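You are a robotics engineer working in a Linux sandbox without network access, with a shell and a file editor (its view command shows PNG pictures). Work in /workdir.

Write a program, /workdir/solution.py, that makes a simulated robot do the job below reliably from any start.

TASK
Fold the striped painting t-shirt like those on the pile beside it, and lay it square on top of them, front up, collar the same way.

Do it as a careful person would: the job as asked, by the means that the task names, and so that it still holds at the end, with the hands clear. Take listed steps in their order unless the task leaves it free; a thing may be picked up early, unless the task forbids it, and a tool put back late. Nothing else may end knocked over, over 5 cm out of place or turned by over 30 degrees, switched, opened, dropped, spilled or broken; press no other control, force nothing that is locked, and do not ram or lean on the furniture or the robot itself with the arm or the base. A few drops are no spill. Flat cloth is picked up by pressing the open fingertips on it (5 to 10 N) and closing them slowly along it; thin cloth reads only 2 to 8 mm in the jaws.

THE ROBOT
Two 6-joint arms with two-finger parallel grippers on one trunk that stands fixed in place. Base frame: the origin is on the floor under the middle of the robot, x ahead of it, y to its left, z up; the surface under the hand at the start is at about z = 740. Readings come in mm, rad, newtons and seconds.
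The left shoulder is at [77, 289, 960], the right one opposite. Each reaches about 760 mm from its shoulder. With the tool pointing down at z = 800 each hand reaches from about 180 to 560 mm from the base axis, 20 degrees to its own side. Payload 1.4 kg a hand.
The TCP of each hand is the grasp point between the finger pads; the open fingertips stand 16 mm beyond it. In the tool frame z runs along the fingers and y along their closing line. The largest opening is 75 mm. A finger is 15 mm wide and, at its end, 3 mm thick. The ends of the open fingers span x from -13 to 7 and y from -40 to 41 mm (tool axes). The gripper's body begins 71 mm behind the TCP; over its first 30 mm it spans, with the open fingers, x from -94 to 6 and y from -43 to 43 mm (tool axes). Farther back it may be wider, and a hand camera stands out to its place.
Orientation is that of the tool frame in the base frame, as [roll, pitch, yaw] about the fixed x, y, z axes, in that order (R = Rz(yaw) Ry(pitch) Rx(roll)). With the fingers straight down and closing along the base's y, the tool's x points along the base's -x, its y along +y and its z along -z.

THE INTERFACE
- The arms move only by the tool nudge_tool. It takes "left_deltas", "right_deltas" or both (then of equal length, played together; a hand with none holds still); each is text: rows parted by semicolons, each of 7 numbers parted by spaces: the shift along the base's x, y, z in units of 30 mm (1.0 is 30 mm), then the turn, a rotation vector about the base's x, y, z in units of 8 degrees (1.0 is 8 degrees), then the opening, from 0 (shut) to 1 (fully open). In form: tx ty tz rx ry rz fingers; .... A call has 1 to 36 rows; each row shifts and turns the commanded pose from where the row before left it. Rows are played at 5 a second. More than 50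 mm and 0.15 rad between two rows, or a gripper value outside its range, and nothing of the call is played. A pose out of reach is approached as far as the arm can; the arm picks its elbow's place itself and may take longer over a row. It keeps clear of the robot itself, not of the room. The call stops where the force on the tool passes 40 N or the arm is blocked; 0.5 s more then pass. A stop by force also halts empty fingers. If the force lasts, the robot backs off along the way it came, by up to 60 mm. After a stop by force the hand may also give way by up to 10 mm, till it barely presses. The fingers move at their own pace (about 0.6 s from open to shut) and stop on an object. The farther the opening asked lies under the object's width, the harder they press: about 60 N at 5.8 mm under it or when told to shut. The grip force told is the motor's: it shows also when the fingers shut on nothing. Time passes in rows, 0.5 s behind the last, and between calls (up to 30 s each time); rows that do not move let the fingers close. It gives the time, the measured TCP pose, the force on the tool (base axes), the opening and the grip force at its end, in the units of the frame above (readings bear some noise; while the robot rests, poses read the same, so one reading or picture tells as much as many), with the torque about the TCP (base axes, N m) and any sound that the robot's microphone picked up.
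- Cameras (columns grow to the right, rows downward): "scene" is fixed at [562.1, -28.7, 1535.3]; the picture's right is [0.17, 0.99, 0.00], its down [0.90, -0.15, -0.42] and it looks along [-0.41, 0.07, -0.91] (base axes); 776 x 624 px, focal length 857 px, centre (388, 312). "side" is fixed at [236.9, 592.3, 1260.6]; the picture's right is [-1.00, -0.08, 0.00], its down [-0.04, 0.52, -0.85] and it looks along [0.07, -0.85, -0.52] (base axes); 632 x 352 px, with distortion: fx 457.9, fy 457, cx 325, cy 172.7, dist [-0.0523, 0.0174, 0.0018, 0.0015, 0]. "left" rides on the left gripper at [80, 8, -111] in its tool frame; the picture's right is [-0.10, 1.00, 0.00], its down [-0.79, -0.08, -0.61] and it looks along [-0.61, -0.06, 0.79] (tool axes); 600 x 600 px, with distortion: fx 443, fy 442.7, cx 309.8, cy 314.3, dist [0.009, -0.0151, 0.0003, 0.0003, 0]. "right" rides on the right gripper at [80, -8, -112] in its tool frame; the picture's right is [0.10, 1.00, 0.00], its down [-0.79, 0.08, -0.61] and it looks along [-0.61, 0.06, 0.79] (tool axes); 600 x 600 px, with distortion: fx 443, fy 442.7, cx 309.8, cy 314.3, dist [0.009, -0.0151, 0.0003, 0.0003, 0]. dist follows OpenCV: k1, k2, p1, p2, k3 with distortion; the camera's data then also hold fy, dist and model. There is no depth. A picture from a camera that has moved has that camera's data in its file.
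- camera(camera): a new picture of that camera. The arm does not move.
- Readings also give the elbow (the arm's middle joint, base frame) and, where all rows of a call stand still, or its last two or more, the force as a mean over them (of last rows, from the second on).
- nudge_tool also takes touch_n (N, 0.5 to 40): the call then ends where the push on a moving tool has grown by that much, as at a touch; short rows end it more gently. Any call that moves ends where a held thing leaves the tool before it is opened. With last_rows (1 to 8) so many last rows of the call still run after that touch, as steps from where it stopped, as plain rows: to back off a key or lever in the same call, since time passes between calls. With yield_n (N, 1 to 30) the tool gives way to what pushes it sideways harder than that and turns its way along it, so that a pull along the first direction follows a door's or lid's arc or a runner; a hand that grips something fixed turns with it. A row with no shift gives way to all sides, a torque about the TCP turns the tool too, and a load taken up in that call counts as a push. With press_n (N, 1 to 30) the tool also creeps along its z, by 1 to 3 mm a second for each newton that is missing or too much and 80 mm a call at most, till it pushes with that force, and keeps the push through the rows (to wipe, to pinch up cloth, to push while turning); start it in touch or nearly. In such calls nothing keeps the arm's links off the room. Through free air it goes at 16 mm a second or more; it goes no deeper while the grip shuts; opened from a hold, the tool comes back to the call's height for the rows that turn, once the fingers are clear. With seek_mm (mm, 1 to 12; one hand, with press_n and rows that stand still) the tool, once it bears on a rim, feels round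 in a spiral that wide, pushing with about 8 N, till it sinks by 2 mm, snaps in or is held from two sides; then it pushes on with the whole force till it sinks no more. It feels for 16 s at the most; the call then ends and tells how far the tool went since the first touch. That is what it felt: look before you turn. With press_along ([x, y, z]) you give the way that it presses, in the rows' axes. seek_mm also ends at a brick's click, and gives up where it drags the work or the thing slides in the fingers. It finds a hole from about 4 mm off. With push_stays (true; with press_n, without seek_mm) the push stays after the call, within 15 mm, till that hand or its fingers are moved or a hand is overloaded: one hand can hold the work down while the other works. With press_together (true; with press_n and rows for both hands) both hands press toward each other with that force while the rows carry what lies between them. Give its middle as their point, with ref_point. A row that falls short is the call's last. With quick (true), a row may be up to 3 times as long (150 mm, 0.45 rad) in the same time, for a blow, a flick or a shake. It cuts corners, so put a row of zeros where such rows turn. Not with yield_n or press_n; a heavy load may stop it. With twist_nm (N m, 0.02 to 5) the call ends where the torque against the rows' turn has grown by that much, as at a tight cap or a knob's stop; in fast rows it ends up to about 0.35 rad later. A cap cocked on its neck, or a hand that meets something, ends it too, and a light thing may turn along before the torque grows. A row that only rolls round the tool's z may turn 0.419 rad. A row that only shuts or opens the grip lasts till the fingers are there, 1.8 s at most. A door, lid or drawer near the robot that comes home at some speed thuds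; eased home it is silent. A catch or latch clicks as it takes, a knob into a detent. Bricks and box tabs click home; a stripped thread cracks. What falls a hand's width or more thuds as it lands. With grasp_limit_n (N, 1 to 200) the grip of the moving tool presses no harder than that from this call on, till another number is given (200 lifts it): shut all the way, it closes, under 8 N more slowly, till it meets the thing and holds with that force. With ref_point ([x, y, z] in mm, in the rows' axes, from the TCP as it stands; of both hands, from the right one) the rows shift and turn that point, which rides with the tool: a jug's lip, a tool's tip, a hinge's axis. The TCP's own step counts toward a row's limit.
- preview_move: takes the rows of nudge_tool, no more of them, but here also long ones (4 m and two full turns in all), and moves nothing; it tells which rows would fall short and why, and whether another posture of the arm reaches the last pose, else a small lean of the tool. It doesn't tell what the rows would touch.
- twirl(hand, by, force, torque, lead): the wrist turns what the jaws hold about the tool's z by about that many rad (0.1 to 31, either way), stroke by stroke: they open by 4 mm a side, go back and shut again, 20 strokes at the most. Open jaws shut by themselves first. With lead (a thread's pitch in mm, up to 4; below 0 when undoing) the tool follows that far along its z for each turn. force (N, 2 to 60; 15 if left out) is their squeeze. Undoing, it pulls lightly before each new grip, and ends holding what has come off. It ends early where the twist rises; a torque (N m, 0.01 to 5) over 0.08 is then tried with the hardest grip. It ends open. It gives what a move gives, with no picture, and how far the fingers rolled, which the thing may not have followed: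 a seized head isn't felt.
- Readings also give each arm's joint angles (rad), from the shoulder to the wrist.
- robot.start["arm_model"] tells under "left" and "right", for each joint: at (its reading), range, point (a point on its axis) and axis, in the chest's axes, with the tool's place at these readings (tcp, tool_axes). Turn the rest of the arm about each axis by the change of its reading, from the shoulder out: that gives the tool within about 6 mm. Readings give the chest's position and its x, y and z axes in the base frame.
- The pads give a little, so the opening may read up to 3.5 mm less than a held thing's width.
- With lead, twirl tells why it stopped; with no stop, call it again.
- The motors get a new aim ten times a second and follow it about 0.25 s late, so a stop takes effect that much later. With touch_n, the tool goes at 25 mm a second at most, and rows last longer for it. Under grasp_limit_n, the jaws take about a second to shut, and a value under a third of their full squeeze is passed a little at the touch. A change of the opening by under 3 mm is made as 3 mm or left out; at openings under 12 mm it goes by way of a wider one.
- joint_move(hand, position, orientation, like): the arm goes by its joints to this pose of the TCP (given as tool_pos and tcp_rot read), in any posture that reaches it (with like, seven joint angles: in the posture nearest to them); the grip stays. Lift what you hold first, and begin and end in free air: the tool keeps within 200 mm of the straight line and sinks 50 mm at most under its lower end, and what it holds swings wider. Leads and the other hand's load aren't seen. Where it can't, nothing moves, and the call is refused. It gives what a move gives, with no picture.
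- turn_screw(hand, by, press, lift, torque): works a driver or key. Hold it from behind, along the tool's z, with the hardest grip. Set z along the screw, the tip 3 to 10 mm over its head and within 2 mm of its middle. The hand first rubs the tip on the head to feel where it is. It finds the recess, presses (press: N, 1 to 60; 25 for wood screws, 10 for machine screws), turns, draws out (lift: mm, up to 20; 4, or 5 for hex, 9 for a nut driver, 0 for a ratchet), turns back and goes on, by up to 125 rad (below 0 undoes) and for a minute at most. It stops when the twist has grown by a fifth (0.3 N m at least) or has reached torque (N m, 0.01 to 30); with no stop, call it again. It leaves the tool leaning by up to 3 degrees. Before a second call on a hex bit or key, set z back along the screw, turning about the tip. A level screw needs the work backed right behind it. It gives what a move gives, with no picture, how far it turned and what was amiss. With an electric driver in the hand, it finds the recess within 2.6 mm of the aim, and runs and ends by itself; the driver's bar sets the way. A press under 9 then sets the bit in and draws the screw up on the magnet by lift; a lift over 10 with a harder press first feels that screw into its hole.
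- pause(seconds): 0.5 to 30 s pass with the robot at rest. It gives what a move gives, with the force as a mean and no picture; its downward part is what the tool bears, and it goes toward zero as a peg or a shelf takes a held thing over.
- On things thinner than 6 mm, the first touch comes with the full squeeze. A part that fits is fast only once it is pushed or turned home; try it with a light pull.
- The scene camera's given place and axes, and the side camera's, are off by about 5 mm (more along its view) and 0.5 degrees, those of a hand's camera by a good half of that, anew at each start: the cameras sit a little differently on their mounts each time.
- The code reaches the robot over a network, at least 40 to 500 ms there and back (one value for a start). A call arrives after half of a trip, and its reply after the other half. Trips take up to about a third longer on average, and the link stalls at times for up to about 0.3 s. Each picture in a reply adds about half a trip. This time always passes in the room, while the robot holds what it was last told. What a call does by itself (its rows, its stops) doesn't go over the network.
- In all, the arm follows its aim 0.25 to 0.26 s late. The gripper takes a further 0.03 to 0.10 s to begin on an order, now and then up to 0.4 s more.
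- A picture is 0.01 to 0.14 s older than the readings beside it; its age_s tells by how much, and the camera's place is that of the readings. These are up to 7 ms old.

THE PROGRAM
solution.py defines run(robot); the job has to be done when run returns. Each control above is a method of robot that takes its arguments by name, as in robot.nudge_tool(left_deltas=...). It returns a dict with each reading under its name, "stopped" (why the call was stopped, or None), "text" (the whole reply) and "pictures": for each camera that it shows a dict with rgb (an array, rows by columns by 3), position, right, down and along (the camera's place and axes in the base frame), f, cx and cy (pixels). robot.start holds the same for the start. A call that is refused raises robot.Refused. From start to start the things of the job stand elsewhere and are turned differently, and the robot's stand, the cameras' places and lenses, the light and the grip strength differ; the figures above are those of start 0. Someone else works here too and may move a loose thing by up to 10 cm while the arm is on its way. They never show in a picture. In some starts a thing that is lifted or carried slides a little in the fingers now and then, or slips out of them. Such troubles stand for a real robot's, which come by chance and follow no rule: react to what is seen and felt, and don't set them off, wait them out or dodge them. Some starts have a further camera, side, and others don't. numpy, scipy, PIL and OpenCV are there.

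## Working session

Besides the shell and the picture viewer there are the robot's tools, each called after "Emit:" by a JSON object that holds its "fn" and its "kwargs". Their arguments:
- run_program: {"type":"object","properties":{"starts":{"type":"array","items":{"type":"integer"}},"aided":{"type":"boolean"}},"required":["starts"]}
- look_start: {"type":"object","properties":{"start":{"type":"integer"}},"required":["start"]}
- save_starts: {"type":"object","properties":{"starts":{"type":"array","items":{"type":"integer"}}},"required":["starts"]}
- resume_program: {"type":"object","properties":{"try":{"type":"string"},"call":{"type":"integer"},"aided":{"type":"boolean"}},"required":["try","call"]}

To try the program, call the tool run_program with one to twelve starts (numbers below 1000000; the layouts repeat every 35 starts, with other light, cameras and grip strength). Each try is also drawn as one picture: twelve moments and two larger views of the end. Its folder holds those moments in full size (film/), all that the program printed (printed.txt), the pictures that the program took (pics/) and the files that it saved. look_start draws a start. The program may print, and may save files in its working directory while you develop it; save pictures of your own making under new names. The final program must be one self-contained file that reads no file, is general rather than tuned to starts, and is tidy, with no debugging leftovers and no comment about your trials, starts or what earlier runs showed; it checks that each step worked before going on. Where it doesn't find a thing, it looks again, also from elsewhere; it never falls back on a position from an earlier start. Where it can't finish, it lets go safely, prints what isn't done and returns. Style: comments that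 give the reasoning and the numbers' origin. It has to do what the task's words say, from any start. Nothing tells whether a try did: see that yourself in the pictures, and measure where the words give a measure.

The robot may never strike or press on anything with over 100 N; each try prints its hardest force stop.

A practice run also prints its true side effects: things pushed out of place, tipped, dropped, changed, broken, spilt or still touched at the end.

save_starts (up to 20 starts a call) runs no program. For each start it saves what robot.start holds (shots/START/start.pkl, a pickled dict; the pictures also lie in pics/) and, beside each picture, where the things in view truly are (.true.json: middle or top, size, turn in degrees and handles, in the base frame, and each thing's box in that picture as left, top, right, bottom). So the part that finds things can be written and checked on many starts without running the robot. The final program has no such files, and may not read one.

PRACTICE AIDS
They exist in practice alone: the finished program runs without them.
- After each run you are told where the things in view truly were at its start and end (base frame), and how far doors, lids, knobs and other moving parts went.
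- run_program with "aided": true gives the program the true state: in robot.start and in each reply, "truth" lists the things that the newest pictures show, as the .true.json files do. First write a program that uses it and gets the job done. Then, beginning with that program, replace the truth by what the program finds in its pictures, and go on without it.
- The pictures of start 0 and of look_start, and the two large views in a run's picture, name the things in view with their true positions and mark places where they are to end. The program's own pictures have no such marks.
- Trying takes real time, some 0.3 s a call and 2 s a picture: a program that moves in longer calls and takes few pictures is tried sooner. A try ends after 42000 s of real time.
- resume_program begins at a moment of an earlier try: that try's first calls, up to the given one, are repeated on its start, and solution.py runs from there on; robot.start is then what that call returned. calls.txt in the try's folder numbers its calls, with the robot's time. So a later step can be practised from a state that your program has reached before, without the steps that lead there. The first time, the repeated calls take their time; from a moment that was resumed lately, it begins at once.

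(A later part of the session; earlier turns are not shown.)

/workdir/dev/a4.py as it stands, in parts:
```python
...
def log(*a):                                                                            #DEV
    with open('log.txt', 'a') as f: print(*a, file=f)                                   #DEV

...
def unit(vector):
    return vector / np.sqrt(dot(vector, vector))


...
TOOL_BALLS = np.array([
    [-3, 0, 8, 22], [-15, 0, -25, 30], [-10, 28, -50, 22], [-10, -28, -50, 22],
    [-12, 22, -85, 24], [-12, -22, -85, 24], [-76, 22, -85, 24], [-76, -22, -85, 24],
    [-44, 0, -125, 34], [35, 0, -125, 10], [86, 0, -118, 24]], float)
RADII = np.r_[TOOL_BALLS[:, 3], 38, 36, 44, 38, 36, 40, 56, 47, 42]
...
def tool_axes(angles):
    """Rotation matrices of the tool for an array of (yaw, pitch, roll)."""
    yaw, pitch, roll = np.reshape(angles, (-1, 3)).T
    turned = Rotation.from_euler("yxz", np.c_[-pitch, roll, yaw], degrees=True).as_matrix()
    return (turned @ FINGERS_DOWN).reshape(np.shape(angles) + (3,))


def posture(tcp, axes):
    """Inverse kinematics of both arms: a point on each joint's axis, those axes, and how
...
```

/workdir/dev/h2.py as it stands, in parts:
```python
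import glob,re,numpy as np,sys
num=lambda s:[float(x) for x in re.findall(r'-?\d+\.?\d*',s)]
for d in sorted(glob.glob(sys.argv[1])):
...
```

View /tmp/a.png

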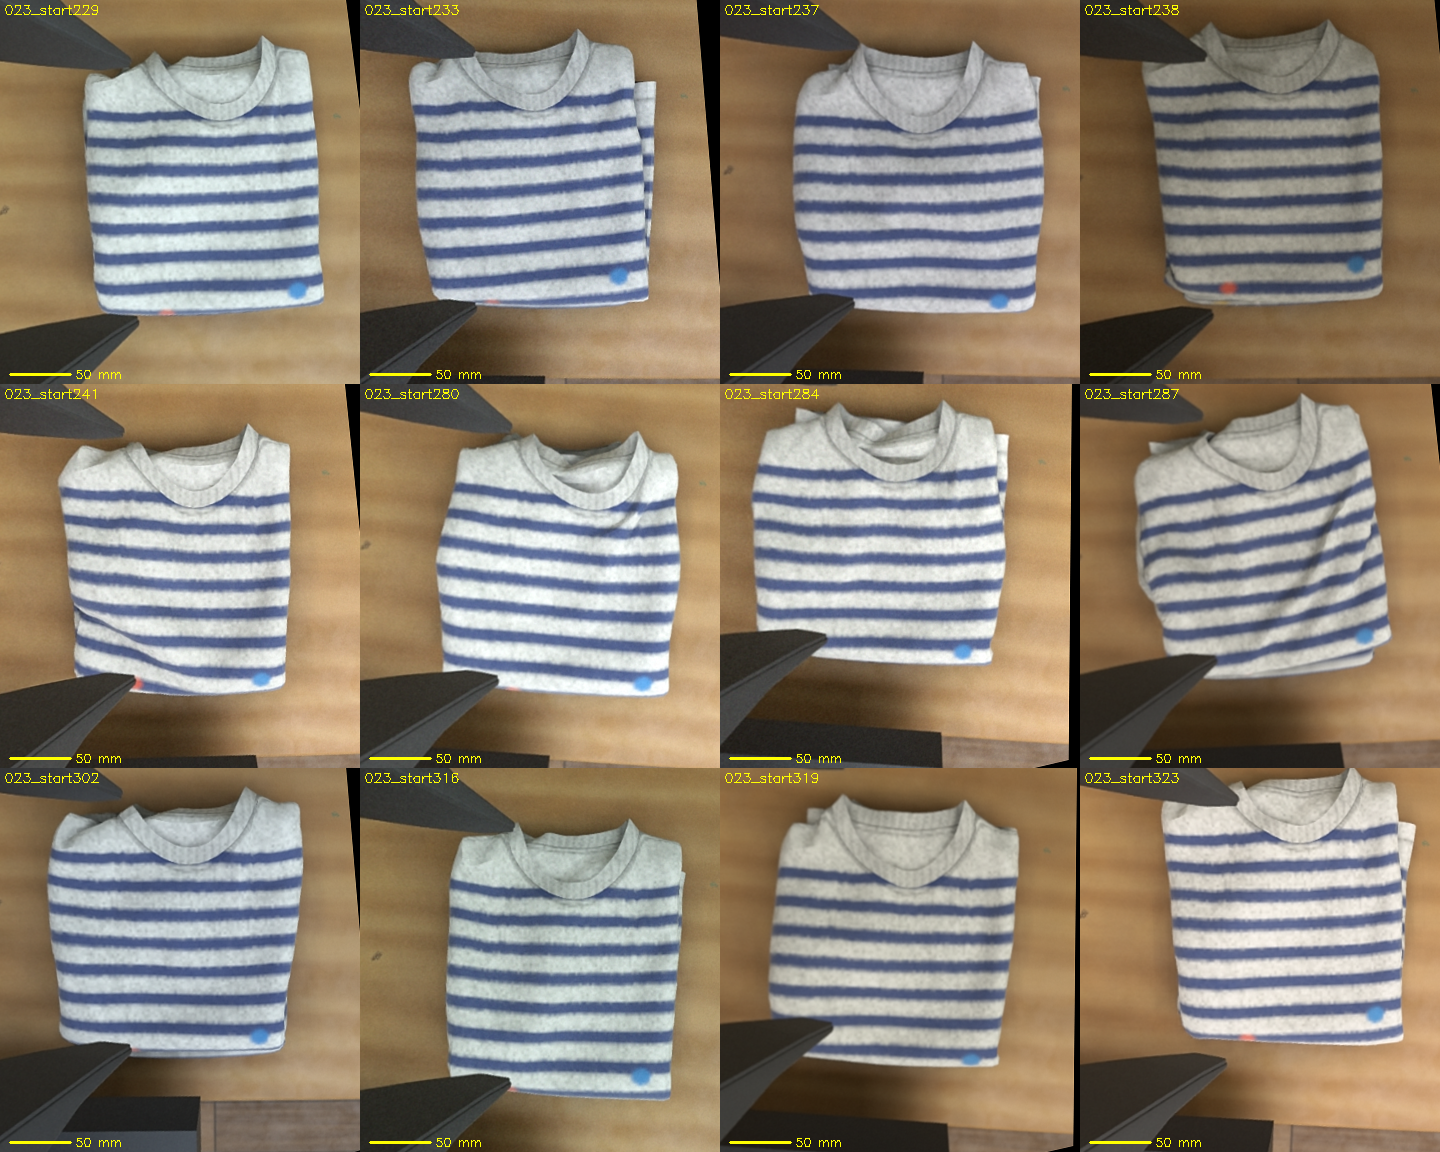

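View /tmp/c.png

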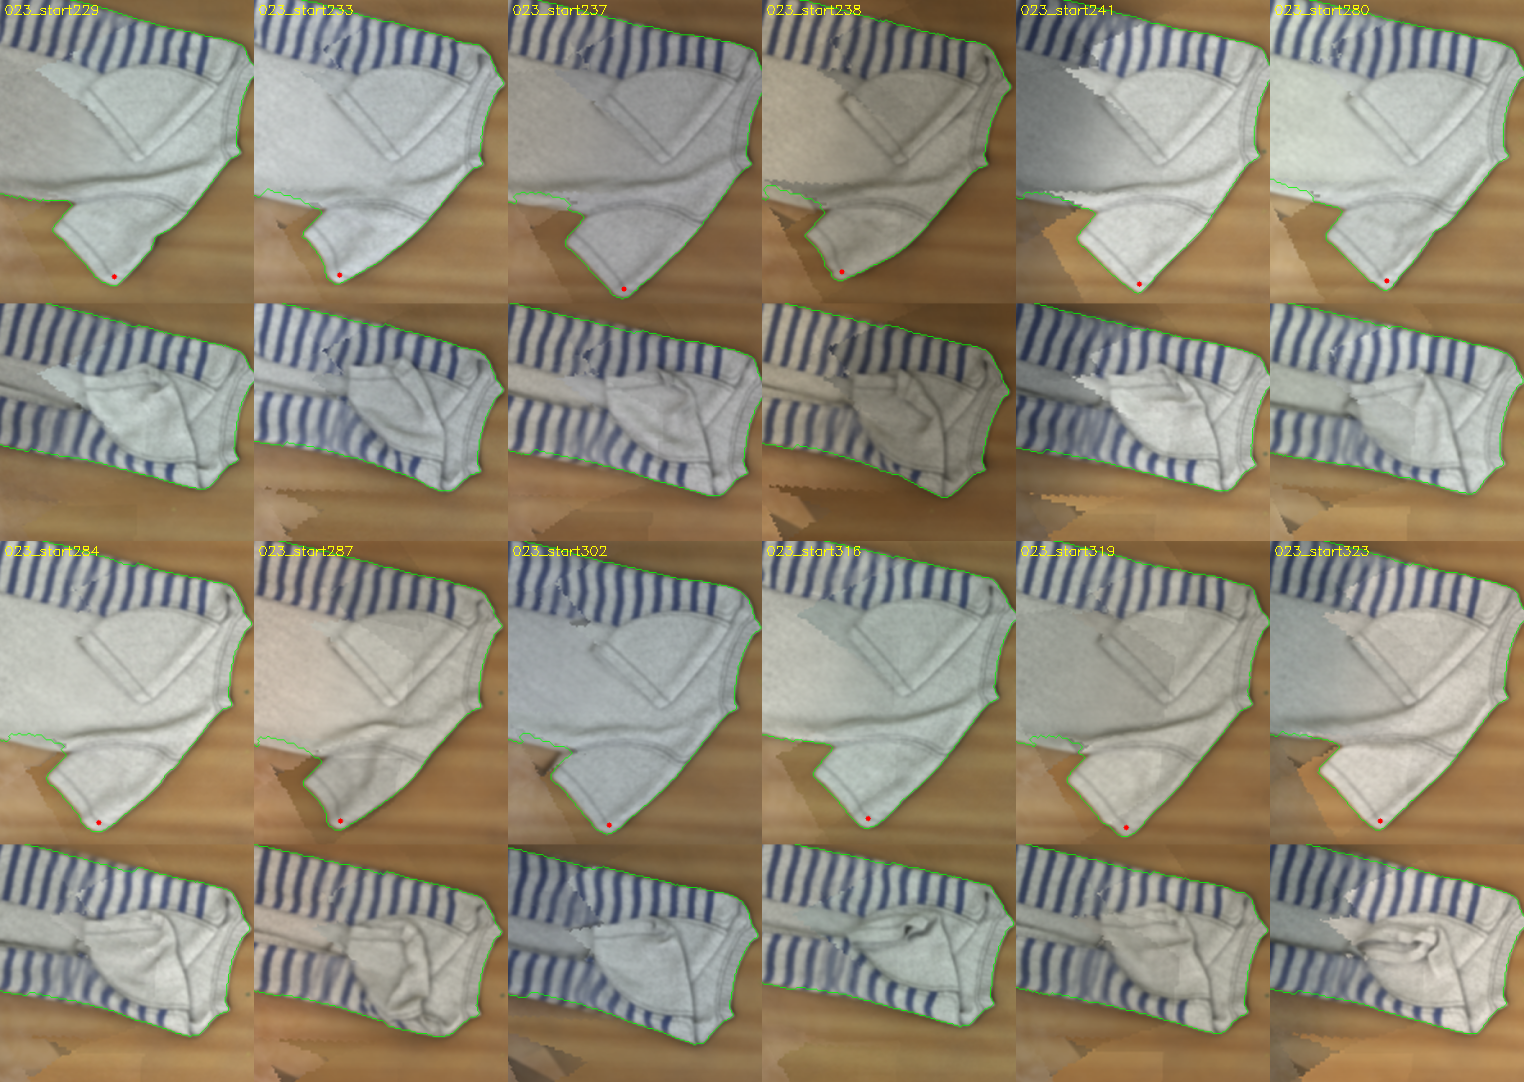

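View /workdir/runs/023_start287/film.png

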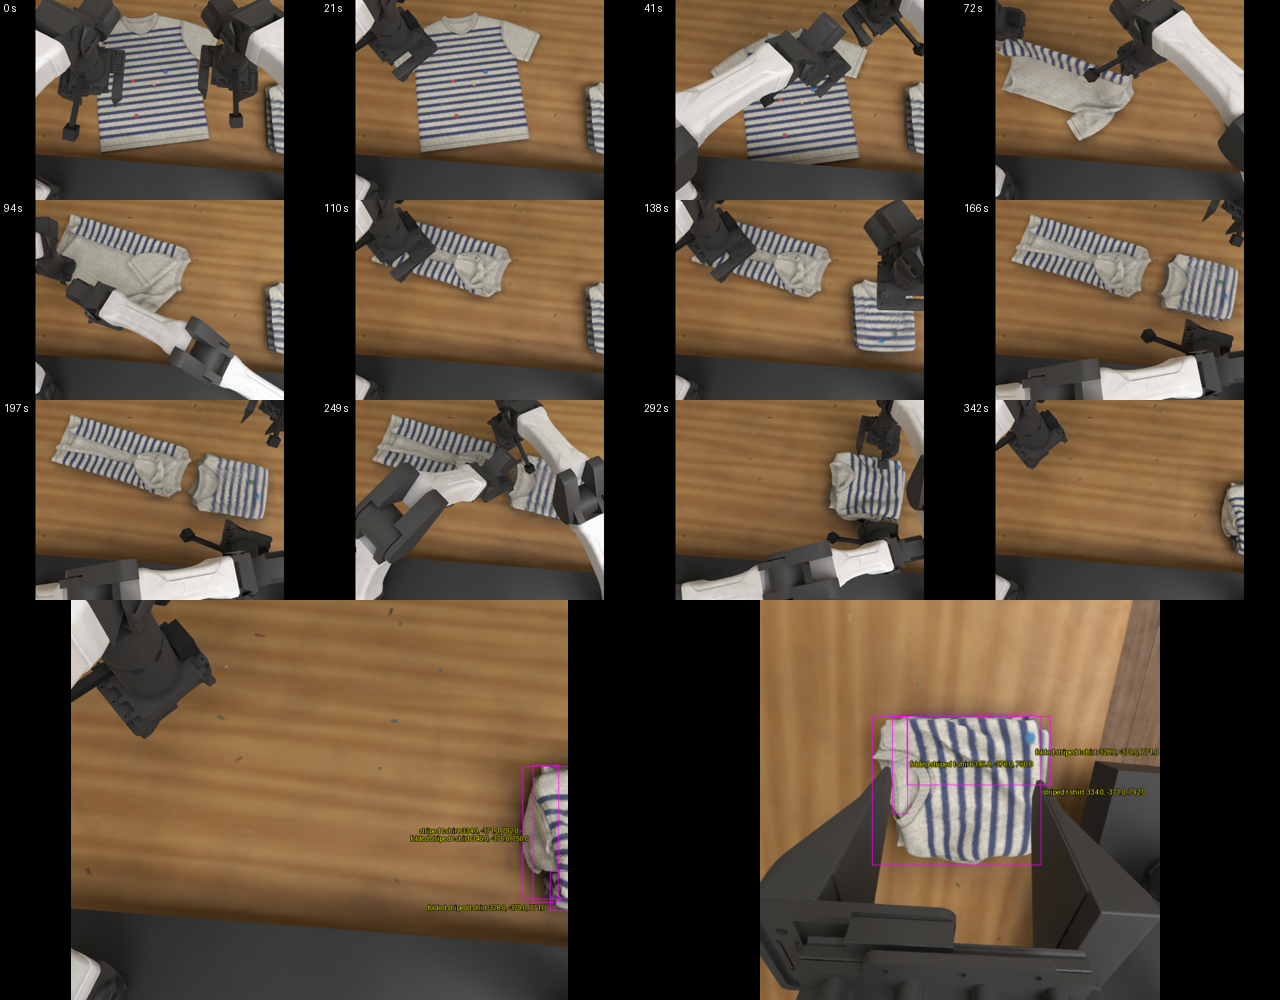

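```bash
cd /workdir; ls runs/023_start287/pics/*.png | sed 's/.*\///' | tr '\n' ' '; echo; grep -E '^\[|GRIP|CUT|HEM|RESULT|S4 len' runs/023_start287/log.txt | grep -v skim | cut -c1-130 | sed -n 1,80p; cat dev/mont.py
```

```text
000_left.png 000_right.png 000_scene.png 000_side.png 002_left.png 003_right.png 006_left.png 007_right.png 009_left.png 010_right.png 014_right.png 016_right.png 022_left.png 023_right.png 026_left.png 027_right.png 029_left.png 030_right.png 035_right.png 037_right.png 041_left.png 042_right.png 054_left.png 055_right.png 057_left.png 058_right.png 061_left.png 062_right.png 069_left.png 070_right.png 072_left.png 074_right.png 078_right.png 080_right.png 094_right.png 096_right.png 117_right.png 120_right.png 141_right.png 143_right.png 165_right.png 167_right.png 170_left.png 171_right.png 177_right.png 188_right.png 190_right.png 192_right.png 199_right.png 201_right.png 223_right.png 225_right.png 237_right.png 239_right.png 
[look] rows 12 t=3.3 real 6  
[cal] rows 8 t=6.9 real 5  
[cal] rows 10 t=10.9 real 7  
[aside] rows 6 t=15.7 real 9  
[see pile] rows 8 t=18.2 real 7  
[see pile] rows 4 t=20.5 real 5  
[slide] rows 31 t=29.0 real 151  
[look] rows 11 t=32.1 real 11  
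[cal] rows 8 t=35.9 real 8  
[cal] rows 10 t=40.2 real 10  
[aside] rows 6 t=45.3 real 12  
[see pile] rows 8 t=48.0 real 8  
[see pile] rows 2 t=49.8 real 5  
[hover] rows 16 t=55.2 real 12  
[pinch] rows 16 t=63.1 real 265  
    GRIP [3.4 3.1] lag [-1.4  0.  -1.  -1.6]
[R1] rows 36 t=71.8 real 289  
[R1] rows 9 t=74.5 real 81  
[release] rows 4 t=76.3 real 42  
[look] rows 22 t=81.8 real 13  
[look] rows 1 t=84.4 real 4  
[hover] rows 8 t=88.2 real 8  
[pinch] rows 16 t=93.5 real 100  
    GRIP [2.9 2.7] lag [ 1.  -3.9  5.3 -5.8]
[S3] rows 14 t=97.3 real 177  
[release] rows 4 t=99.3 real 79  
[look] rows 6 t=101.5 real 11  
[look] rows 1 t=104.2 real 4  
[aside] rows 8 t=107.8 real 7  
[see pile] rows 8 t=110.4 real 6  
[see pile] rows 2 t=112.2 real 4  
[to push] rows 29 t=119.8 real 17  
[pushed] rows 5 t=130.7 real 5  
[aside] rows 1 t=131.8 real 2  
[see pile] rows 24 t=137.7 real 13  
[see pile] rows 2 t=139.7 real 4  
[to clamp] rows 31 t=147.8 real 17  
[lag] rows 3 t=162.8 real 7  
[unclamp] rows 10 t=166.1 real 10  
[aside] rows 9 t=169.2 real 6  
[see pile] rows 18 t=173.8 real 11  
[see pile] rows 2 t=175.6 real 4  
[to clamp] rows 27 t=183.8 real 15  
[lag] rows 3 t=193.7 real 9  
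[unclamp] rows 10 t=197.0 real 11  
[aside] rows 9 t=200.1 real 7  
[see pile] rows 19 t=204.9 real 12  
[see pile] rows 2 t=206.7 real 4  
[to clamp] rows 25 t=214.8 real 16  
[lag] rows 3 t=223.8 real 8  
[unclamp] rows 10 t=227.1 real 18  
[aside] rows 9 t=230.3 real 7  
[see pile] rows 19 t=235.2 real 13  
[see pile] rows 2 t=237.0 real 3  
[hover] rows 18 t=242.9 real 10  
[pinch] rows 16 t=248.5 real 134  
    GRIP [2.3 3.4] lag [ 8.7  5.4 -2.9 11.4]
    S4 length 387 span 145 aside -3 skew -2.7
[pull] rows 13 t=252.4 real 111  
    HEM end 324 expected 320 swing -5 beside -1.00
[drag] rows 9 t=256.1 real 143  ['the left forearm leant on something, up to 4 N']
[S4] rows 15 t=260.4 real 229  
[release] rows 6 t=262.9 real 161  
[aside] rows 7 t=265.6 real 27  
[see pile] rows 9 t=268.3 real 8  
[see pile] rows 3 t=270.4 real 5  
[see pile] rows 2 t=272.2 real 5  
    RESULT [ 5.3 -1.3] [12.9 29.8]
[let go] rows 2 t=274.1 real 5  
[let go] rows 2 t=275.6 real 5  
[let go] rows 1 t=276.7 real 3  
[aside] rows 1 t=277.8 real 3  
[see pile] rows 3 t=279.3 real 7  
[see pile] rows 3 t=281.3 real 5  
[to clamp] rows 25 t=288.4 real 55  
[lag] rows 3 t=305.2 real 55  
[unclamp] rows 10 t=308.7 real 63  
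[aside] rows 17 t=313.1 real 12  
[see pile] rows 23 t=319.0 real 14  
[see pile] rows 2 t=320.9 real 4  
import cv2, numpy as np, sys
def mont(files,out,cols=4,w=480):
    ims=[]
    for f in files:
        im=cv2.imread(f) if isinstance(f,str) else f
        h=int(im.shape[0]*w/im.shape[1]); im=cv2.resize(im,(w,h),interpolation=cv2.INTER_AREA)
        if isinstance(f,str): cv2.putText(im,f[-28:],(3,12),0,0.4,(0,255,255),1)
        ims.append(im)
    H=max(i.shape[0] for i in ims)
    rows=(len(ims)+cols-1)//cols
    M=np.zeros((rows*H,cols*w,3),np.uint8)
    for k,i in enumerate(ims): M[k//cols*H:k//cols*H+i.shape[0],k%cols*w:(k%cols+1)*w]=i
    cv2.imwrite(out,M)
if __name__=='__main__':
    mont(sys.argv[4:],sys.argv[1],int(sys.argv[2]),int(sys.argv[3]))
```

```bash
cd /workdir; grep -E "leant|heard|sound|thud" runs/01[7-9]_*/log.txt runs/02*/log.txt | cut -c1-220; echo; grep -hoE "\['[^]]*\]" runs/02[0-3]_*/log.txt | sed -E 's/[0-9]+(\.[0-9]+)?/N/g' | cut -c1-160 | sort | uniq -c | sort -rn | head -20; grep -E '^(\.\.|!!) (pull|drag|S4)' runs/023_start287/log.txt
```

```text
runs/017_start209/log.txt:[pinch] rows 17 t=65.7 real 293  ['the right forearm leant on something, up to 5 N']
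runs/017_start209/log.txt:[S4] rows 16 t=224.3 real 117  ['the right forearm leant on something, up to 6 N']
runs/022_start302/log.txt:[turn] rows 24 t=140.8 real 33  ['the left forearm leant on something, up to 8 N']
runs/022_start320/log.txt:[pinch] rows 17 t=62.2 real 220  ['the left forearm leant on something, up to 7 N']
runs/023_start238/log.txt:[S4] rows 15 t=204.7 real 178  ['the right forearm leant on something, up to 4 N']
runs/023_start284/log.txt:[drag] rows 1 t=168.6 real 83  ['the right forearm leant on something, up to 4 N']
runs/023_start287/log.txt:[drag] rows 9 t=256.1 real 143  ['the left forearm leant on something, up to 4 N']
runs/023_start302/log.txt:[skim] rows 6 t=146.8 real 11  ['the left forearm leant on something, up to 10 N']
runs/023_start302/log.txt:[drag] rows 9 t=182.2 real 114  ['the left forearm leant on something, up to 5 N']
runs/023_start302/log.txt:[S4] rows 16 t=187.1 real 318  ['the right forearm leant on something, up to 5 N']

      7 ['left hand out of reach, approached as far as the arm can: row N (row N: the arm would meet the other arm; short by N mm and N rad)']
      5 ['the left forearm leant on something, up to N N']
      3 ['the right forearm leant on something, up to N N']
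      2 ['right hand out of reach, approached as far as the arm can: row N (row N: the arm would meet the other arm; short by N mm and N rad)']
      1 ['stopped in row N (left hand): the held thing left the tool; the commanded pose is now the measured one']
      1 ['right hand out of reach, approached as far as the arm can: row N (row N: joint N at its end (N is at the shoulder); short by N mm and N rad)']
      1 ['left hand out of reach, approached as far as the arm can: row N (row N: the arm would meet the other arm; short by N mm and N rad)', 'right hand out of reach,
.. pull slack/stand/table/gap [  8. 104.  95.  15.] spare 0 of 13 end [ 341. -135.  931.  -56.   55.   -5.  483. -160.  929.   31.   17.   -5.]
.. drag slack/stand/table/gap [  8. 116. 192.  27.] spare 0 of 9 end [ 312. -290. 1039.  -57.   56.   -2.  454. -315. 1035.   31.   16.    0.]
.. S4 slack/stand/table/gap [ 13.  61. 126.  15.] spare 0 of 15 end [ 351.  -87.  820.  -17.   25.  -33.  492. -119.  820.   27.    7.  -25.]
```

```bash
cd /workdir; python3 dev/mont.py /tmp/a.png 3 480 runs/023_start287/pics/177_right.png runs/023_start287/pics/188_right.png runs/023_start287/top11_done.png runs/023_start287/film/03_72s.png runs/023_start287/film/05_110s.png runs/023_start287/film/10_292s.png; ls runs/023_start287/top*png
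```

```text
runs/023_start287/top01_cal.png
runs/023_start287/top02_pile.png
runs/023_start287/top03_cal.png
runs/023_start287/top04_pile.png
runs/023_start287/top05_shape.png
runs/023_start287/top06_shape.png
runs/023_start287/top07_pile.png
runs/023_start287/top08_pile.png
runs/023_start287/top09_pile.png
runs/023_start287/top10_pile.png
runs/023_start287/top11_pile.png
runs/023_start287/top12_hem.png
runs/023_start287/top13_done.png
runs/023_start287/top14_pile.png
runs/023_start287/top15_pile.png
runs/023_start287/top16_pile.png[ WARN:0@0.044] global loadsave.cpp:275 findDecoder imread_('runs/023_start287/top11_done.png'): can't open/read file: check file path/integrity
Traceback (most recent call last):
  File "/workdir/dev/mont.py", line 15, in <module>
    mont(sys.argv[4:],sys.argv[1],int(sys.argv[2]),int(sys.argv[3]))
    ~~~~^^^^^^^^^^^^^^^^^^^^^^^^^^^^^^^^^^^^^^^^^^^^^^^^^^^^^^^^^^^^
  File "/workdir/dev/mont.py", line 6, in mont
    h=int(im.shape[0]*w/im.shape[1]); im=cv2.resize(im,(w,h),interpolation=cv2.INTER_AREA)
          ^^^^^^^^
AttributeError: 'NoneType' object has no attribute 'shape'
```

```bash
cd /workdir; grep -B2 -A2 -E "leant" runs/017_start209/log.txt runs/02*/log.txt | cut -c6-230; sed -n '/to clamp/,/unclamp/p' runs/023_start302/log.txt | head -32 | cut -c1-200
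```

```text
017_start209/log.txt-    HOVER [166.9  13.1  12.4] agree 0.28 0.94
017_start209/log.txt-.. pinch slack/stand/table/gap [ 9. 23. 49. 16.] spare 0 of 17 end [218. -77. 747.   0. -21.  -0. 561.  11. 744.  23.  24.   0.]
017_start209/log.txt:[pinch] rows 17 t=65.7 real 293  ['the right forearm leant on something, up to 5 N']
017_start209/log.txt-     off [-2.8  3.5 -1.6  1.3  0.5 -2.8] F [3.0, -2.0, 8.3] [-4.5, -3.4, 11.5] w [3.3 3.3]
017_start209/log.txt-    GRIP [3.3 3.3] lag [ 0.9  1.1 -0.9 -0.2]

017_start209/log.txt-    TRUTH drag hirt [ 394. -248.  888.] [ 382.  -72.  793.  443.  -90.  795.  331. -304.  970.  345. -261.  924.] [ 382. -363. 1027.] [1049.]
017_start209/log.txt-.. S4 slack/stand/table/gap [  8.  78. 126.  15.] spare 0 of 16 end [ 360.  -88.  821.  -17.   25.  -32.  503. -123.  819.   27.    7.  -25.]
017_start209/log.txt:[S4] rows 16 t=224.3 real 117  ['the right forearm leant on something, up to 6 N']
017_start209/log.txt-     off [ 1.2 -2.2  2.8 -0.3 -2.   3. ] F [0.5, -0.7, 1.2] [-1.7, -1.5, 1.2] w [4.2 4. ]
017_start209/log.txt-.. release slack/stand/table/gap [  8.  78. 125.  16.] spare 0 of 6 end [366. -54. 891. -17.  26. -33. 509. -89. 889.  29.   9. -24.]

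022_start302/log.txt-    CLAMP z [752.9 752.4]
022_start302/log.txt-.. turn slack/stand/table/gap [ 9. 34. 51. 33.] spare 0 of 24 end [ 336. -161.  751.  -95.    0.   40.  504. -200.  757.  -13.  -12.    0.]
022_start302/log.txt:[turn] rows 24 t=140.8 real 33  ['the left forearm leant on something, up to 8 N']
022_start302/log.txt-     off [  1.  -17.9   5.7   8.6  -2.2  -1. ] F [-3.2, -3.8, -0.1] [4.7, -0.9, 2.4] w [ 0. 75.]
022_start302/log.txt-    TURNED z [757.1 755.9]

022_start320/log.txt-   PREVIEW right hand would fall short: row 5, 7 (row 5: the arm would meet the other arm; short by 12.0 mm and 0.017 rad; no clear posture reaches the last pose from here)
022_start320/log.txt-.. pinch slack/stand/table/gap [17. 27. 13. 23.] spare 11 of 16 end [213. -98. 750.   3. -41.   0. 535.  49. 744.  35.  27.   0.]
022_start320/log.txt:[pinch] rows 17 t=62.2 real 220  ['the left forearm leant on something, up to 7 N']
022_start320/log.txt-     off [ 2.5  3.6  1.8  1.3  1.  -3.3] F [5.5, -3.4, 11.1] [1.8, 1.3, 10.6] w [3.1 3.1]
022_start320/log.txt-    GRIP [3.1 3.1] lag [-4.3  1.1 -0.6 -0.5]

023_start238/log.txt-     off [ 5.2  4.6 -3.4 -1.   2.4 -6.4] F [-3.8, 11.6, -5.8] [1.5, 0.6, -0.7] w [3.4 3.1]
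023_start238/log.txt-.. S4 slack/stand/table/gap [  8.  79. 127.  15.] spare 0 of 15 end [ 359.  -91.  820.  -17.   24.  -32.  505. -122.  820.   26.    6.  -26.]
023_start238/log.txt:[S4] rows 15 t=204.7 real 178  ['the right forearm leant on something, up to 4 N']
023_start238/log.txt-     off [ 4.4 -2.2  4.4 -2.2 -0.5  2.7] F [-0.1, -0.3, 1.9] [-0.5, -0.7, 0.8] w [3.4 3.1]
023_start238/log.txt-.. release slack/stand/table/gap [  8.  78. 126.  15.] spare 0 of 6 end [366. -57. 890. -16.  26. -33. 511. -88. 890.  30.  10. -24.]

023_start284/log.txt-     CUT 8 tips [ 329.5 -296.2 1033.5  469.  -332.  1032.8] w [5.  2.9]
023_start284/log.txt-.. drag slack/stand/table/gap [  9. 176. 271.  26.] spare 11 of 1 end [ 322. -305. 1036.  -59.   58.   -4.  468. -335. 1038.   30.   18.   -2.]
023_start284/log.txt:[drag] rows 1 t=168.6 real 83  ['the right forearm leant on something, up to 4 N']
023_start284/log.txt-     off [-2.7 -1.7  1.6 -2.6  2.2  0.8] F [-1.2, 7.3, -3.8] [5.0, -0.8, 3.3] w [5.  2.9]
023_start284/log.txt-   PREVIEW right hand would fall short: row 2 (row 2: the arm would meet the other arm; short by 22.0 mm and 0.017 rad; no clear posture reaches the last pose from here)

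023_start287/log.txt-    HEM end 324 expected 320 swing -5 beside -1.00
023_start287/log.txt-.. drag slack/stand/table/gap [  8. 116. 192.  27.] spare 0 of 9 end [ 312. -290. 1039.  -57.   56.   -2.  454. -315. 1035.   31.   16.    0.]
023_start287/log.txt:[drag] rows 9 t=256.1 real 143  ['the left forearm leant on something, up to 4 N']
023_start287/log.txt-     off [ 4.6  5.5 -1.8 -1.9  0.8 -8.7] F [-3.3, 12.8, -5.9] [-1.7, -0.5, -3.0] w [2.3 3.4]
023_start287/log.txt-.. S4 slack/stand/table/gap [ 13.  61. 126.  15.] spare 0 of 15 end [ 351.  -87.  820.  -17.   25.  -33.  492. -119.  820.   27.    7.  -25.]

023_start302/log.txt-    SKIM want [749. 752.] lift [-8.   0.2] tips [ 335.  -171.7  757.8  480.3 -250.1  752.9]
023_start302/log.txt-.. skim slack/stand/table/gap [ 8. 40. 40. 37.] spare 0 of 6 end [ 345. -155.  741.  -94.    0.   40.  514. -191.  751.  -12.  -10.    0.]
023_start302/log.txt:[skim] rows 6 t=146.8 real 11  ['the left forearm leant on something, up to 10 N']
023_start302/log.txt-     off [  4.4 -15.8  17.1   8.3  -3.7  -7.5] F [-1.9, -11.3, -1.0] [14.9, 0.8, -2.5] w [ 0.  74.9]
023_start302/log.txt-    SKIM want [749. 752.] lift [-8.  -0.7] tips [ 349.2 -170.9  758.1  522.7 -194.8  743.8]

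023_start302/log.txt-    HEM end 330 expected 331 swing 15 beside -1.00
023_start302/log.txt-.. drag slack/stand/table/gap [  8. 115. 189.  56.] spare 0 of 9 end [ 319. -306. 1034.  -56.   58.   -2.  466. -335. 1040.   32.   16.    0.]
023_start302/log.txt:[drag] rows 9 t=182.2 real 114  ['the left forearm leant on something, up to 5 N']
023_start302/log.txt-     off [ 8.3  5.6 -3.7 -3.   0.4 -9.8] F [-5.5, 15.5, -5.5] [-1.5, 0.1, -2.4] w [3.1 2.6]
023_start302/log.txt-.. S4 slack/stand/table/gap [ 11.  69. 125.  15.] spare 0 of 16 end [ 355. -102.  819.  -15.   26.  -32.  504. -120.  821.   27.    7.  -24.]
023_start302/log.txt:[S4] rows 16 t=187.1 real 318  ['the right forearm leant on something, up to 5 N']
023_start302/log.txt-     off [ 4.6 -1.2  0.7 -2.1 -2.  -0.6] F [0.2, -0.3, 1.7] [-6.3, -4.3, 0.0] w [3.  2.5]
023_start302/log.txt-.. release slack/stand/table/gap [  8.  69. 124.  16.] spare 0 of 6 end [361. -67. 889. -15.  26. -33. 510. -86. 891.  28.   7. -23.]
.. to clamp slack/stand/table/gap [  8.  61.  55. 223.] spare 0 of 29 end [ 326.  -86.  756. -170.    0.   40.  337. -335.  756.  -88.  -12.   -0.]
[to clamp] rows 29 t=133.1 real 19  
     off [ 2.9 -0.4 -0.2  2.2  0.1  0.1] F [-0.5, 1.8, 3.8] [0.0, -0.4, 1.6] w [ 0.  74.8]
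.. skim slack/stand/table/gap [ 13.  61.  55. 188.] spare 0 of 2 end [ 327. -105.  756. -170.    0.   40.  336. -316.  756.  -88.  -12.    0.]
[skim] rows 2 t=134.5 real 4  
     off [ 3.2  0.8 -0.3  0.4  0.8 -3.5] F [-2.0, 3.0, 1.2] [4.3, -2.0, -2.5] w [ 0.  74.8]
    SKIM want [756. 756.] lift [0. 0.] tips [ 330.5 -104.1  755.7  336.3 -315.1  752.5]
.. skim slack/stand/table/gap [ 15.  62.  49. 156.] spare 0 of 3 end [ 328. -124.  749. -170.    0.   40.  335. -297.  756.  -88.  -12.    0.]
[skim] rows 3 t=136.1 real 4  
     off [ 2.   0.5  0.9  1.7  1.  -2.8] F [-0.2, 1.0, 0.7] [1.0, -1.4, -0.9] w [ 0.  74.8]
    SKIM want [749. 752.] lift [0.3 3.5] tips [ 330.  -123.3  750.2  336.8 -295.9  752.7]
.. skim slack/stand/table/gap [ 16.  62.  47. 132.] spare 0 of 3 end [ 328. -124.  748. -170.    0.   40.  335. -297.  755.  -88.  -12.    0.]
[skim] rows 3 t=137.7 real 8  
     off [ 1.6 -8.4  8.2 -0.8  4.4 -1.2] F [-1.2, 4.2, 0.1] [1.0, -3.7, -0.3] w [ 0.  74.8]
    SKIM want [749. 752.] lift [-0.9  2.8] tips [ 329.7 -132.2  756.3  334.4 -292.6  753.6]
.. skim slack/stand/table/gap [ 22.  41.  40. 118.] spare 0 of 10 end [ 321. -136.  741. -141.    0.   40.  412. -284.  753.  -59.  -12.    0.]
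[skim] rows 10 t=140.8 real 15  
     off [ 8.1 -9.  15.5  3.8 -0.1 -0.2] F [-5.8, 10.0, 6.4] [-1.4, -4.0, 3.7] w [ 0.  74.8]
    SKIM want [749. 752.] lift [-8.   1.2] tips [ 329.6 -145.   756.5  415.7 -283.9  753.1]
.. skim slack/stand/table/gap [51. 34. 40. 83.] spare 0 of 9 end [ 326. -166.  741. -111.    0.   40.  477. -252.  752.  -29.  -12.    0.]
[skim] rows 9 t=144.1 real 14  
     off [ 9.  -5.3 16.8  3.4  1.5  0.7] F [-6.0, 11.1, 6.5] [-5.7, -1.9, 3.4] w [ 0.  74.8]
    SKIM want [749. 752.] lift [-8.   0.2] tips [ 335.  -171.7  757.8  480.3 -250.1  752.9]
.. skim slack/stand/table/gap [ 8. 40. 40. 37.] spare 0 of 6 end [ 345. -155.  741.  -94.    0.   40.  514. -191.  751.  -12.  -10.    0.]
[skim] rows 6 t=146.8 real 11  ['the left forearm leant on something, up to 10 N']
     off [  4.4 -15.8  17.1   8.3  -3.7  -7.5] F [-1.9, -11.3, -1.0] [14.9, 0.8, -2.5] w [ 0.  74.9]
    SKIM want [749. 752.] lift [-8.  -0.7] tips [ 349.2 -170.9  758.1  522.7 -194.8  743.8]
.. lag slack/stand/table/gap [12. 55. 40. 55.] spare 0 of 3 end [ 340. -139.  741.  -94.    0.   40.  506. -187.  751.  -12.  -10.    0.]
[lag] rows 3 t=148.4 real 8  
     off [  6.8 -20.4  16.5  11.9  -0.8  -9.3] F [-3.3, -4.8, 1.3] [8.1, -0.5, -1.7] w [ 0.  74.9]
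.. unclamp slack/stand/table/gap [ 7. 17. 40. 15.] spare 0 of 10 end [ 294. -144.  890.  -98.    3.   40.  565. -202.  890.  -17.    5.   11.]
.. to clamp slack/stand/table/gap [ 7. 13. 55. 16.] spare 0 of 20 end [ 295. -130.  756.  -96.    0.   40.  538. -188.  756.  -14.   -4.    0.]
```

View /workdir/runs/023_start302/film.png

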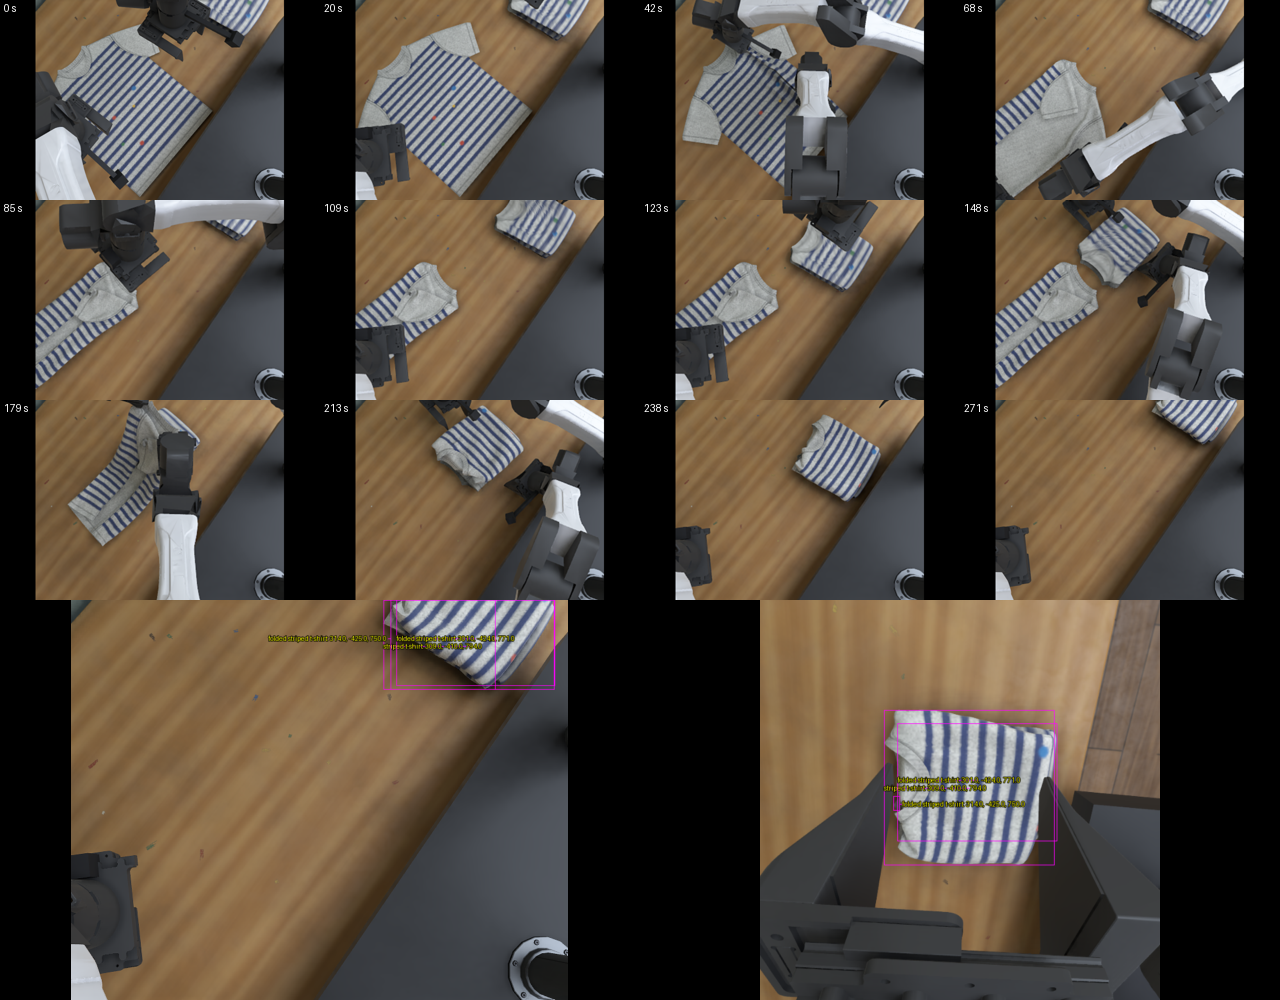

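```bash
cd /workdir; cat > dev/h5.py <<'E'
import glob,re,numpy as np,sys,pickle
ns={}; exec(open('/workdir/dev/a4.py').read(),ns); globals().update({k:v for k,v in ns.items() if not k.startswith('__')})
num=lambda s:[float(x) for x in re.findall(r'-?\d+\.?\d*',s)]
NAMES=['tip','fing','f+','f-','b1','b2','b3','b4','motor','stalk','cam','wrist','knob','fore0','fore1','fore2','fore3','elbow','up1','up2']
def gaps(tcp,axes):
    points, joint_axes, slack = posture(tcp, axes)
    shoulder, elbow, fore, wrist = (points[..., k, :] for k in (1, 2, 3, 4))
    bulge = np.cross(unit(fore - elbow), joint_axes[..., 1, :])
    links = [wrist, wrist + 66 * joint_axes[..., 4, :], fore]
    links += [fore + k * ((elbow - fore) / 4 + 15 * bulge) for k in (1, 2, 3)]
    links += [elbow + k * (shoulder - elbow) / 4 for k in (0, 1, 2)]
    tool = tcp[..., None, :] + TOOL_BALLS[:, :3] @ np.swapaxes(axes, -1, -2)
    balls = np.concatenate([tool, np.stack(links, -2)], -2)
    d=np.linalg.norm(balls[0][:,None]-balls[1][None],axis=2)-RADII[:,None]-RADII
    i,j=np.unravel_index(d.argmin(),d.shape)
    return d.min(),NAMES[i],NAMES[j],balls,slack
if __name__=='__main__':
  rows=[]
  for d in sorted(sum([glob.glob(p) for p in sys.argv[2:]],[])):
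    L=open(d+'/log.txt').read().split('\n')
    for k,l in enumerate(L):
        if re.match(r'(\.\.|!!) (%s) '%sys.argv[1],l):
            j=k+1
            while L[j].startswith('['): j+=1
            if not L[j].strip().startswith('off'): continue
            st=np.array(num(l.split('end')[1])).reshape(2,6); o=num(L[j]); ax=tool_axes(st[:,3:]); tcp=st[:,:3]+np.reshape(o[:6],(2,3))-16*ax[...,2]
            g=gaps(tcp,ax); le=re.findall(r'(\w+) forearm leant.*?(\d+) N',' '.join(L[k:j]))
            rows.append((g[0],d[5:8],d[-3:],g[1],g[2],'model',num(l)[3],'FL',o[6:9],'FR',o[9:12],le or ''))
  for r in sorted(rows)[:int(22)]: print('%.0f'%r[0],*r[1:])
  print('...',len(rows)); [print('%.0f'%r[0],*r[1:]) for r in sorted(rows)[22:] if r[-1]]
E
python3 dev/h5.py drag 'runs/019_*' 'runs/02[023]_*'; echo; python3 dev/h5.py 'turn|skim|lag' 'runs/019_*' 'runs/02[023]_*' | head -14; echo;  python3 dev/h5.py pinch 'runs/017_*' 'runs/019_*' 'runs/02[023]_*' | cut -c1-130
```

```text
13 022 237 b4 elbow model 26.0 FL [3.3, -11.4, 3.8] FR [3.8, -0.8, 1.9] 
13 023 237 b4 elbow model 25.0 FL [-3.5, 12.2, -4.3] FR [-7.4, 2.4, -7.7] 
14 022 238 b4 elbow model 25.0 FL [3.7, -7.6, 3.3] FR [-8.3, 2.9, -7.4] 
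15 022 233 b4 elbow model 22.0 FL [-5.1, 15.0, -7.1] FR [5.2, -0.3, 2.9] 
16 020 302 b4 elbow model 75.0 FL [0.4, 2.8, -0.4] FR [7.2, -0.4, 4.0] 
16 022 323 b4 elbow model 37.0 FL [-1.0, 3.4, -1.1] FR [5.3, -1.0, 3.9] 
17 023 302 b4 elbow model 56.0 FL [-5.5, 15.5, -5.5] FR [-1.5, 0.1, -2.4] [('left', '5')]
18 023 323 b4 elbow model 23.0 FL [-4.9, 14.8, -6.7] FR [4.8, -1.0, 2.2] 
18 019 227 b4 elbow model 34.0 FL [1.3, -3.8, 1.6] FR [8.9, -1.4, 4.7] 
19 020 284 b4 elbow model 18.0 FL [-5.0, 13.7, -6.7] FR [9.1, 0.0, 6.8] 
19 023 238 b4 elbow model 34.0 FL [-3.8, 11.6, -5.8] FR [1.5, 0.6, -0.7] 
20 022 302 knob elbow model 59.0 FL [3.1, -10.7, 3.2] FR [7.3, -0.9, 4.8] 
20 020 287 b4 elbow model 26.0 FL [-0.1, 0.1, -1.0] FR [8.4, -2.1, 5.7] 
20 023 284 b4 elbow model 26.0 FL [-1.2, 7.3, -3.8] FR [5.0, -0.8, 3.3] [('right', '4')]
21 019 233 b4 elbow model 27.0 FL [-2.1, 7.3, -2.9] FR [2.4, 0.0, 0.9] 
21 023 233 b4 elbow model 26.0 FL [-3.3, 13.5, -5.1] FR [6.6, -0.5, 2.7] 
21 019 238 b4 elbow model 38.0 FL [-4.8, 12.8, -5.9] FR [1.9, 0.7, -1.3] 
22 020 262 b4 elbow model 27.0 FL [1.7, -1.1, 0.1] FR [-1.6, 0.8, -1.3] 
23 022 305 b4 elbow model 27.0 FL [4.8, -11.3, 4.3] FR [0.3, -0.2, -2.0] 
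25 023 280 knob elbow model 27.0 FL [-3.6, 9.7, -3.3] FR [5.2, -0.2, 1.9] 
26 022 319 b4 elbow model 16.0 FL [-5.4, 15.1, -6.7] FR [-0.6, 1.0, -1.0] 
26 020 305 b4 elbow model 21.0 FL [-3.4, 8.6, -3.3] FR [-0.7, 0.2, -1.2] 
... 48
28 023 287 b4 elbow model 27.0 FL [-3.3, 12.8, -5.9] FR [-1.7, -0.5, -3.0] [('left', '4')]

-25 023 302 knob up1 model 37.0 FL [-1.9, -11.3, -1.0] FR [14.9, 0.8, -2.5] [('left', '10')]
-23 023 302 knob up1 model 55.0 FL [-3.3, -4.8, 1.3] FR [8.1, -0.5, -1.7] 
-19 022 237 knob up2 model 15.0 FL [-0.9, 9.3, 1.5] FR [10.6, 1.5, -0.8] 
-19 022 302 knob up2 model 33.0 FL [-3.2, -3.8, -0.1] FR [4.7, -0.9, 2.4] [('left', '8')]
-18 023 323 knob up2 model 19.0 FL [-2.0, 11.6, 2.0] FR [6.8, -0.1, 1.0] 
-18 022 323 knob up2 model 16.0 FL [-2.0, 11.5, 1.8] FR [-1.2, -0.9, 0.1] 
-17 023 287 knob up2 model 16.0 FL [0.2, 4.7, 0.8] FR [-12.5, -1.5, -0.4] 
-17 022 323 knob up2 model 22.0 FL [-1.4, 7.7, 0.9] FR [2.7, -0.1, 0.2] 
-16 023 237 knob up2 model 15.0 FL [-2.7, 3.9, 2.1] FR [-12.2, -2.3, 0.0] 
-16 023 287 knob up2 model 15.0 FL [-2.6, 9.8, 2.3] FR [-4.1, -1.2, -1.3] 
-16 022 302 knob up2 model 48.0 FL [-3.6, -5.8, 0.9] FR [14.7, -1.3, -0.3] 
-15 023 237 knob up2 model 18.0 FL [-1.0, 5.0, 0.1] FR [-14.7, -3.2, 0.7] 
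-15 022 237 knob up2 model 18.0 FL [-3.7, 9.7, 1.7] FR [-7.1, -1.5, 1.8] 
-15 023 237 knob up2 model 15.0 FL [-9.0, 15.9, 3.0] FR [-6.4, -1.7, 1.6] 

-25 022 237 fore0 elbow model 15.0 FL [2.6, -1.9, 7.3] FR [2.8, 0.8, 11.5] 
-22 019 237 fore0 elbow model 16.0 FL [-0.7, 2.1, 7.2] FR [-4.3, -2.3, 11.2] 
-14 023 237 fore0 elbow model 16.0 FL [-1.9, 2.3, 8.2] FR [0.8, 0.4, 12.0] 
-12 022 318 fore0 elbow model 15.0 FL [-0.3, 3.7, 9.4] FR [-2.3, -1.3, 9.9] 
-11 017 209 fore0 elbow model 16.0 FL [3.0, -2.0, 8.3] FR [-4.5, -3.4, 11.5] [('right', '5')]
-11 022 238 fore0 elbow model 18.0 FL [-0.8, 2.1, 9.1] FR [-4.1, -1.9, 9.5] 
-6 023 323 fore0 elbow model 26.0 FL [2.2, -1.5, 9.3] FR [1.2, 0.7, 10.8] 
-5 023 238 fore0 elbow model 19.0 FL [1.5, -0.4, 8.6] FR [-1.3, -0.2, 10.0] 
-5 019 238 fore0 elbow model 19.0 FL [2.5, -2.5, 9.2] FR [-1.8, -0.9, 10.1] 
-5 020 284 fore0 elbow model 21.0 FL [2.3, -2.0, 9.3] FR [3.5, 1.8, 11.6] 
-5 017 196 b4 cam model 16.0 FL [-4.3, 0.5, 12.1] FR [-1.6, -3.1, 9.9] 
-4 020 288 fore0 elbow model 31.0 FL [1.5, 0.5, 9.3] FR [-1.0, -0.2, 11.5] 
-3 017 190 fore1 elbow model 15.0 FL [-0.3, 3.4, 10.6] FR [-1.2, -0.4, 10.7] 
-3 017 205 fore0 elbow model 16.0 FL [-0.3, 1.9, 9.8] FR [-4.4, -1.8, 10.8] 
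-2 022 323 fore0 elbow model 25.0 FL [2.5, -1.3, 7.6] FR [2.3, 1.8, 11.7] 
0 023 233 fore0 elbow model 21.0 FL [2.2, -1.4, 7.6] FR [-0.8, -1.3, 11.4] 
0 022 233 fore0 elbow model 22.0 FL [3.3, -2.6, 7.1] FR [-4.9, -2.4, 11.4] 
0 017 195 fore0 elbow model 20.0 FL [0.0, 1.5, 8.1] FR [3.2, 2.3, 12.0] 
0 019 233 fore0 elbow model 21.0 FL [-0.8, 2.4, 8.3] FR [-0.9, -1.3, 11.4] 
1 020 280 fore0 elbow model 18.0 FL [0.7, 1.1, 9.3] FR [-1.6, -1.6, 11.1] 
2 023 284 fore0 fore2 model 21.0 FL [0.3, 0.2, 8.9] FR [-3.4, -2.6, 10.1] 
2 023 280 fore0 elbow model 19.0 FL [3.2, -1.7, 9.2] FR [-5.2, -3.1, 11.1] 
... 183
22 022 320 fore1 fore2 model 23.0 FL [5.5, -3.4, 11.1] FR [1.8, 1.3, 10.6] [('left', '7')]
```

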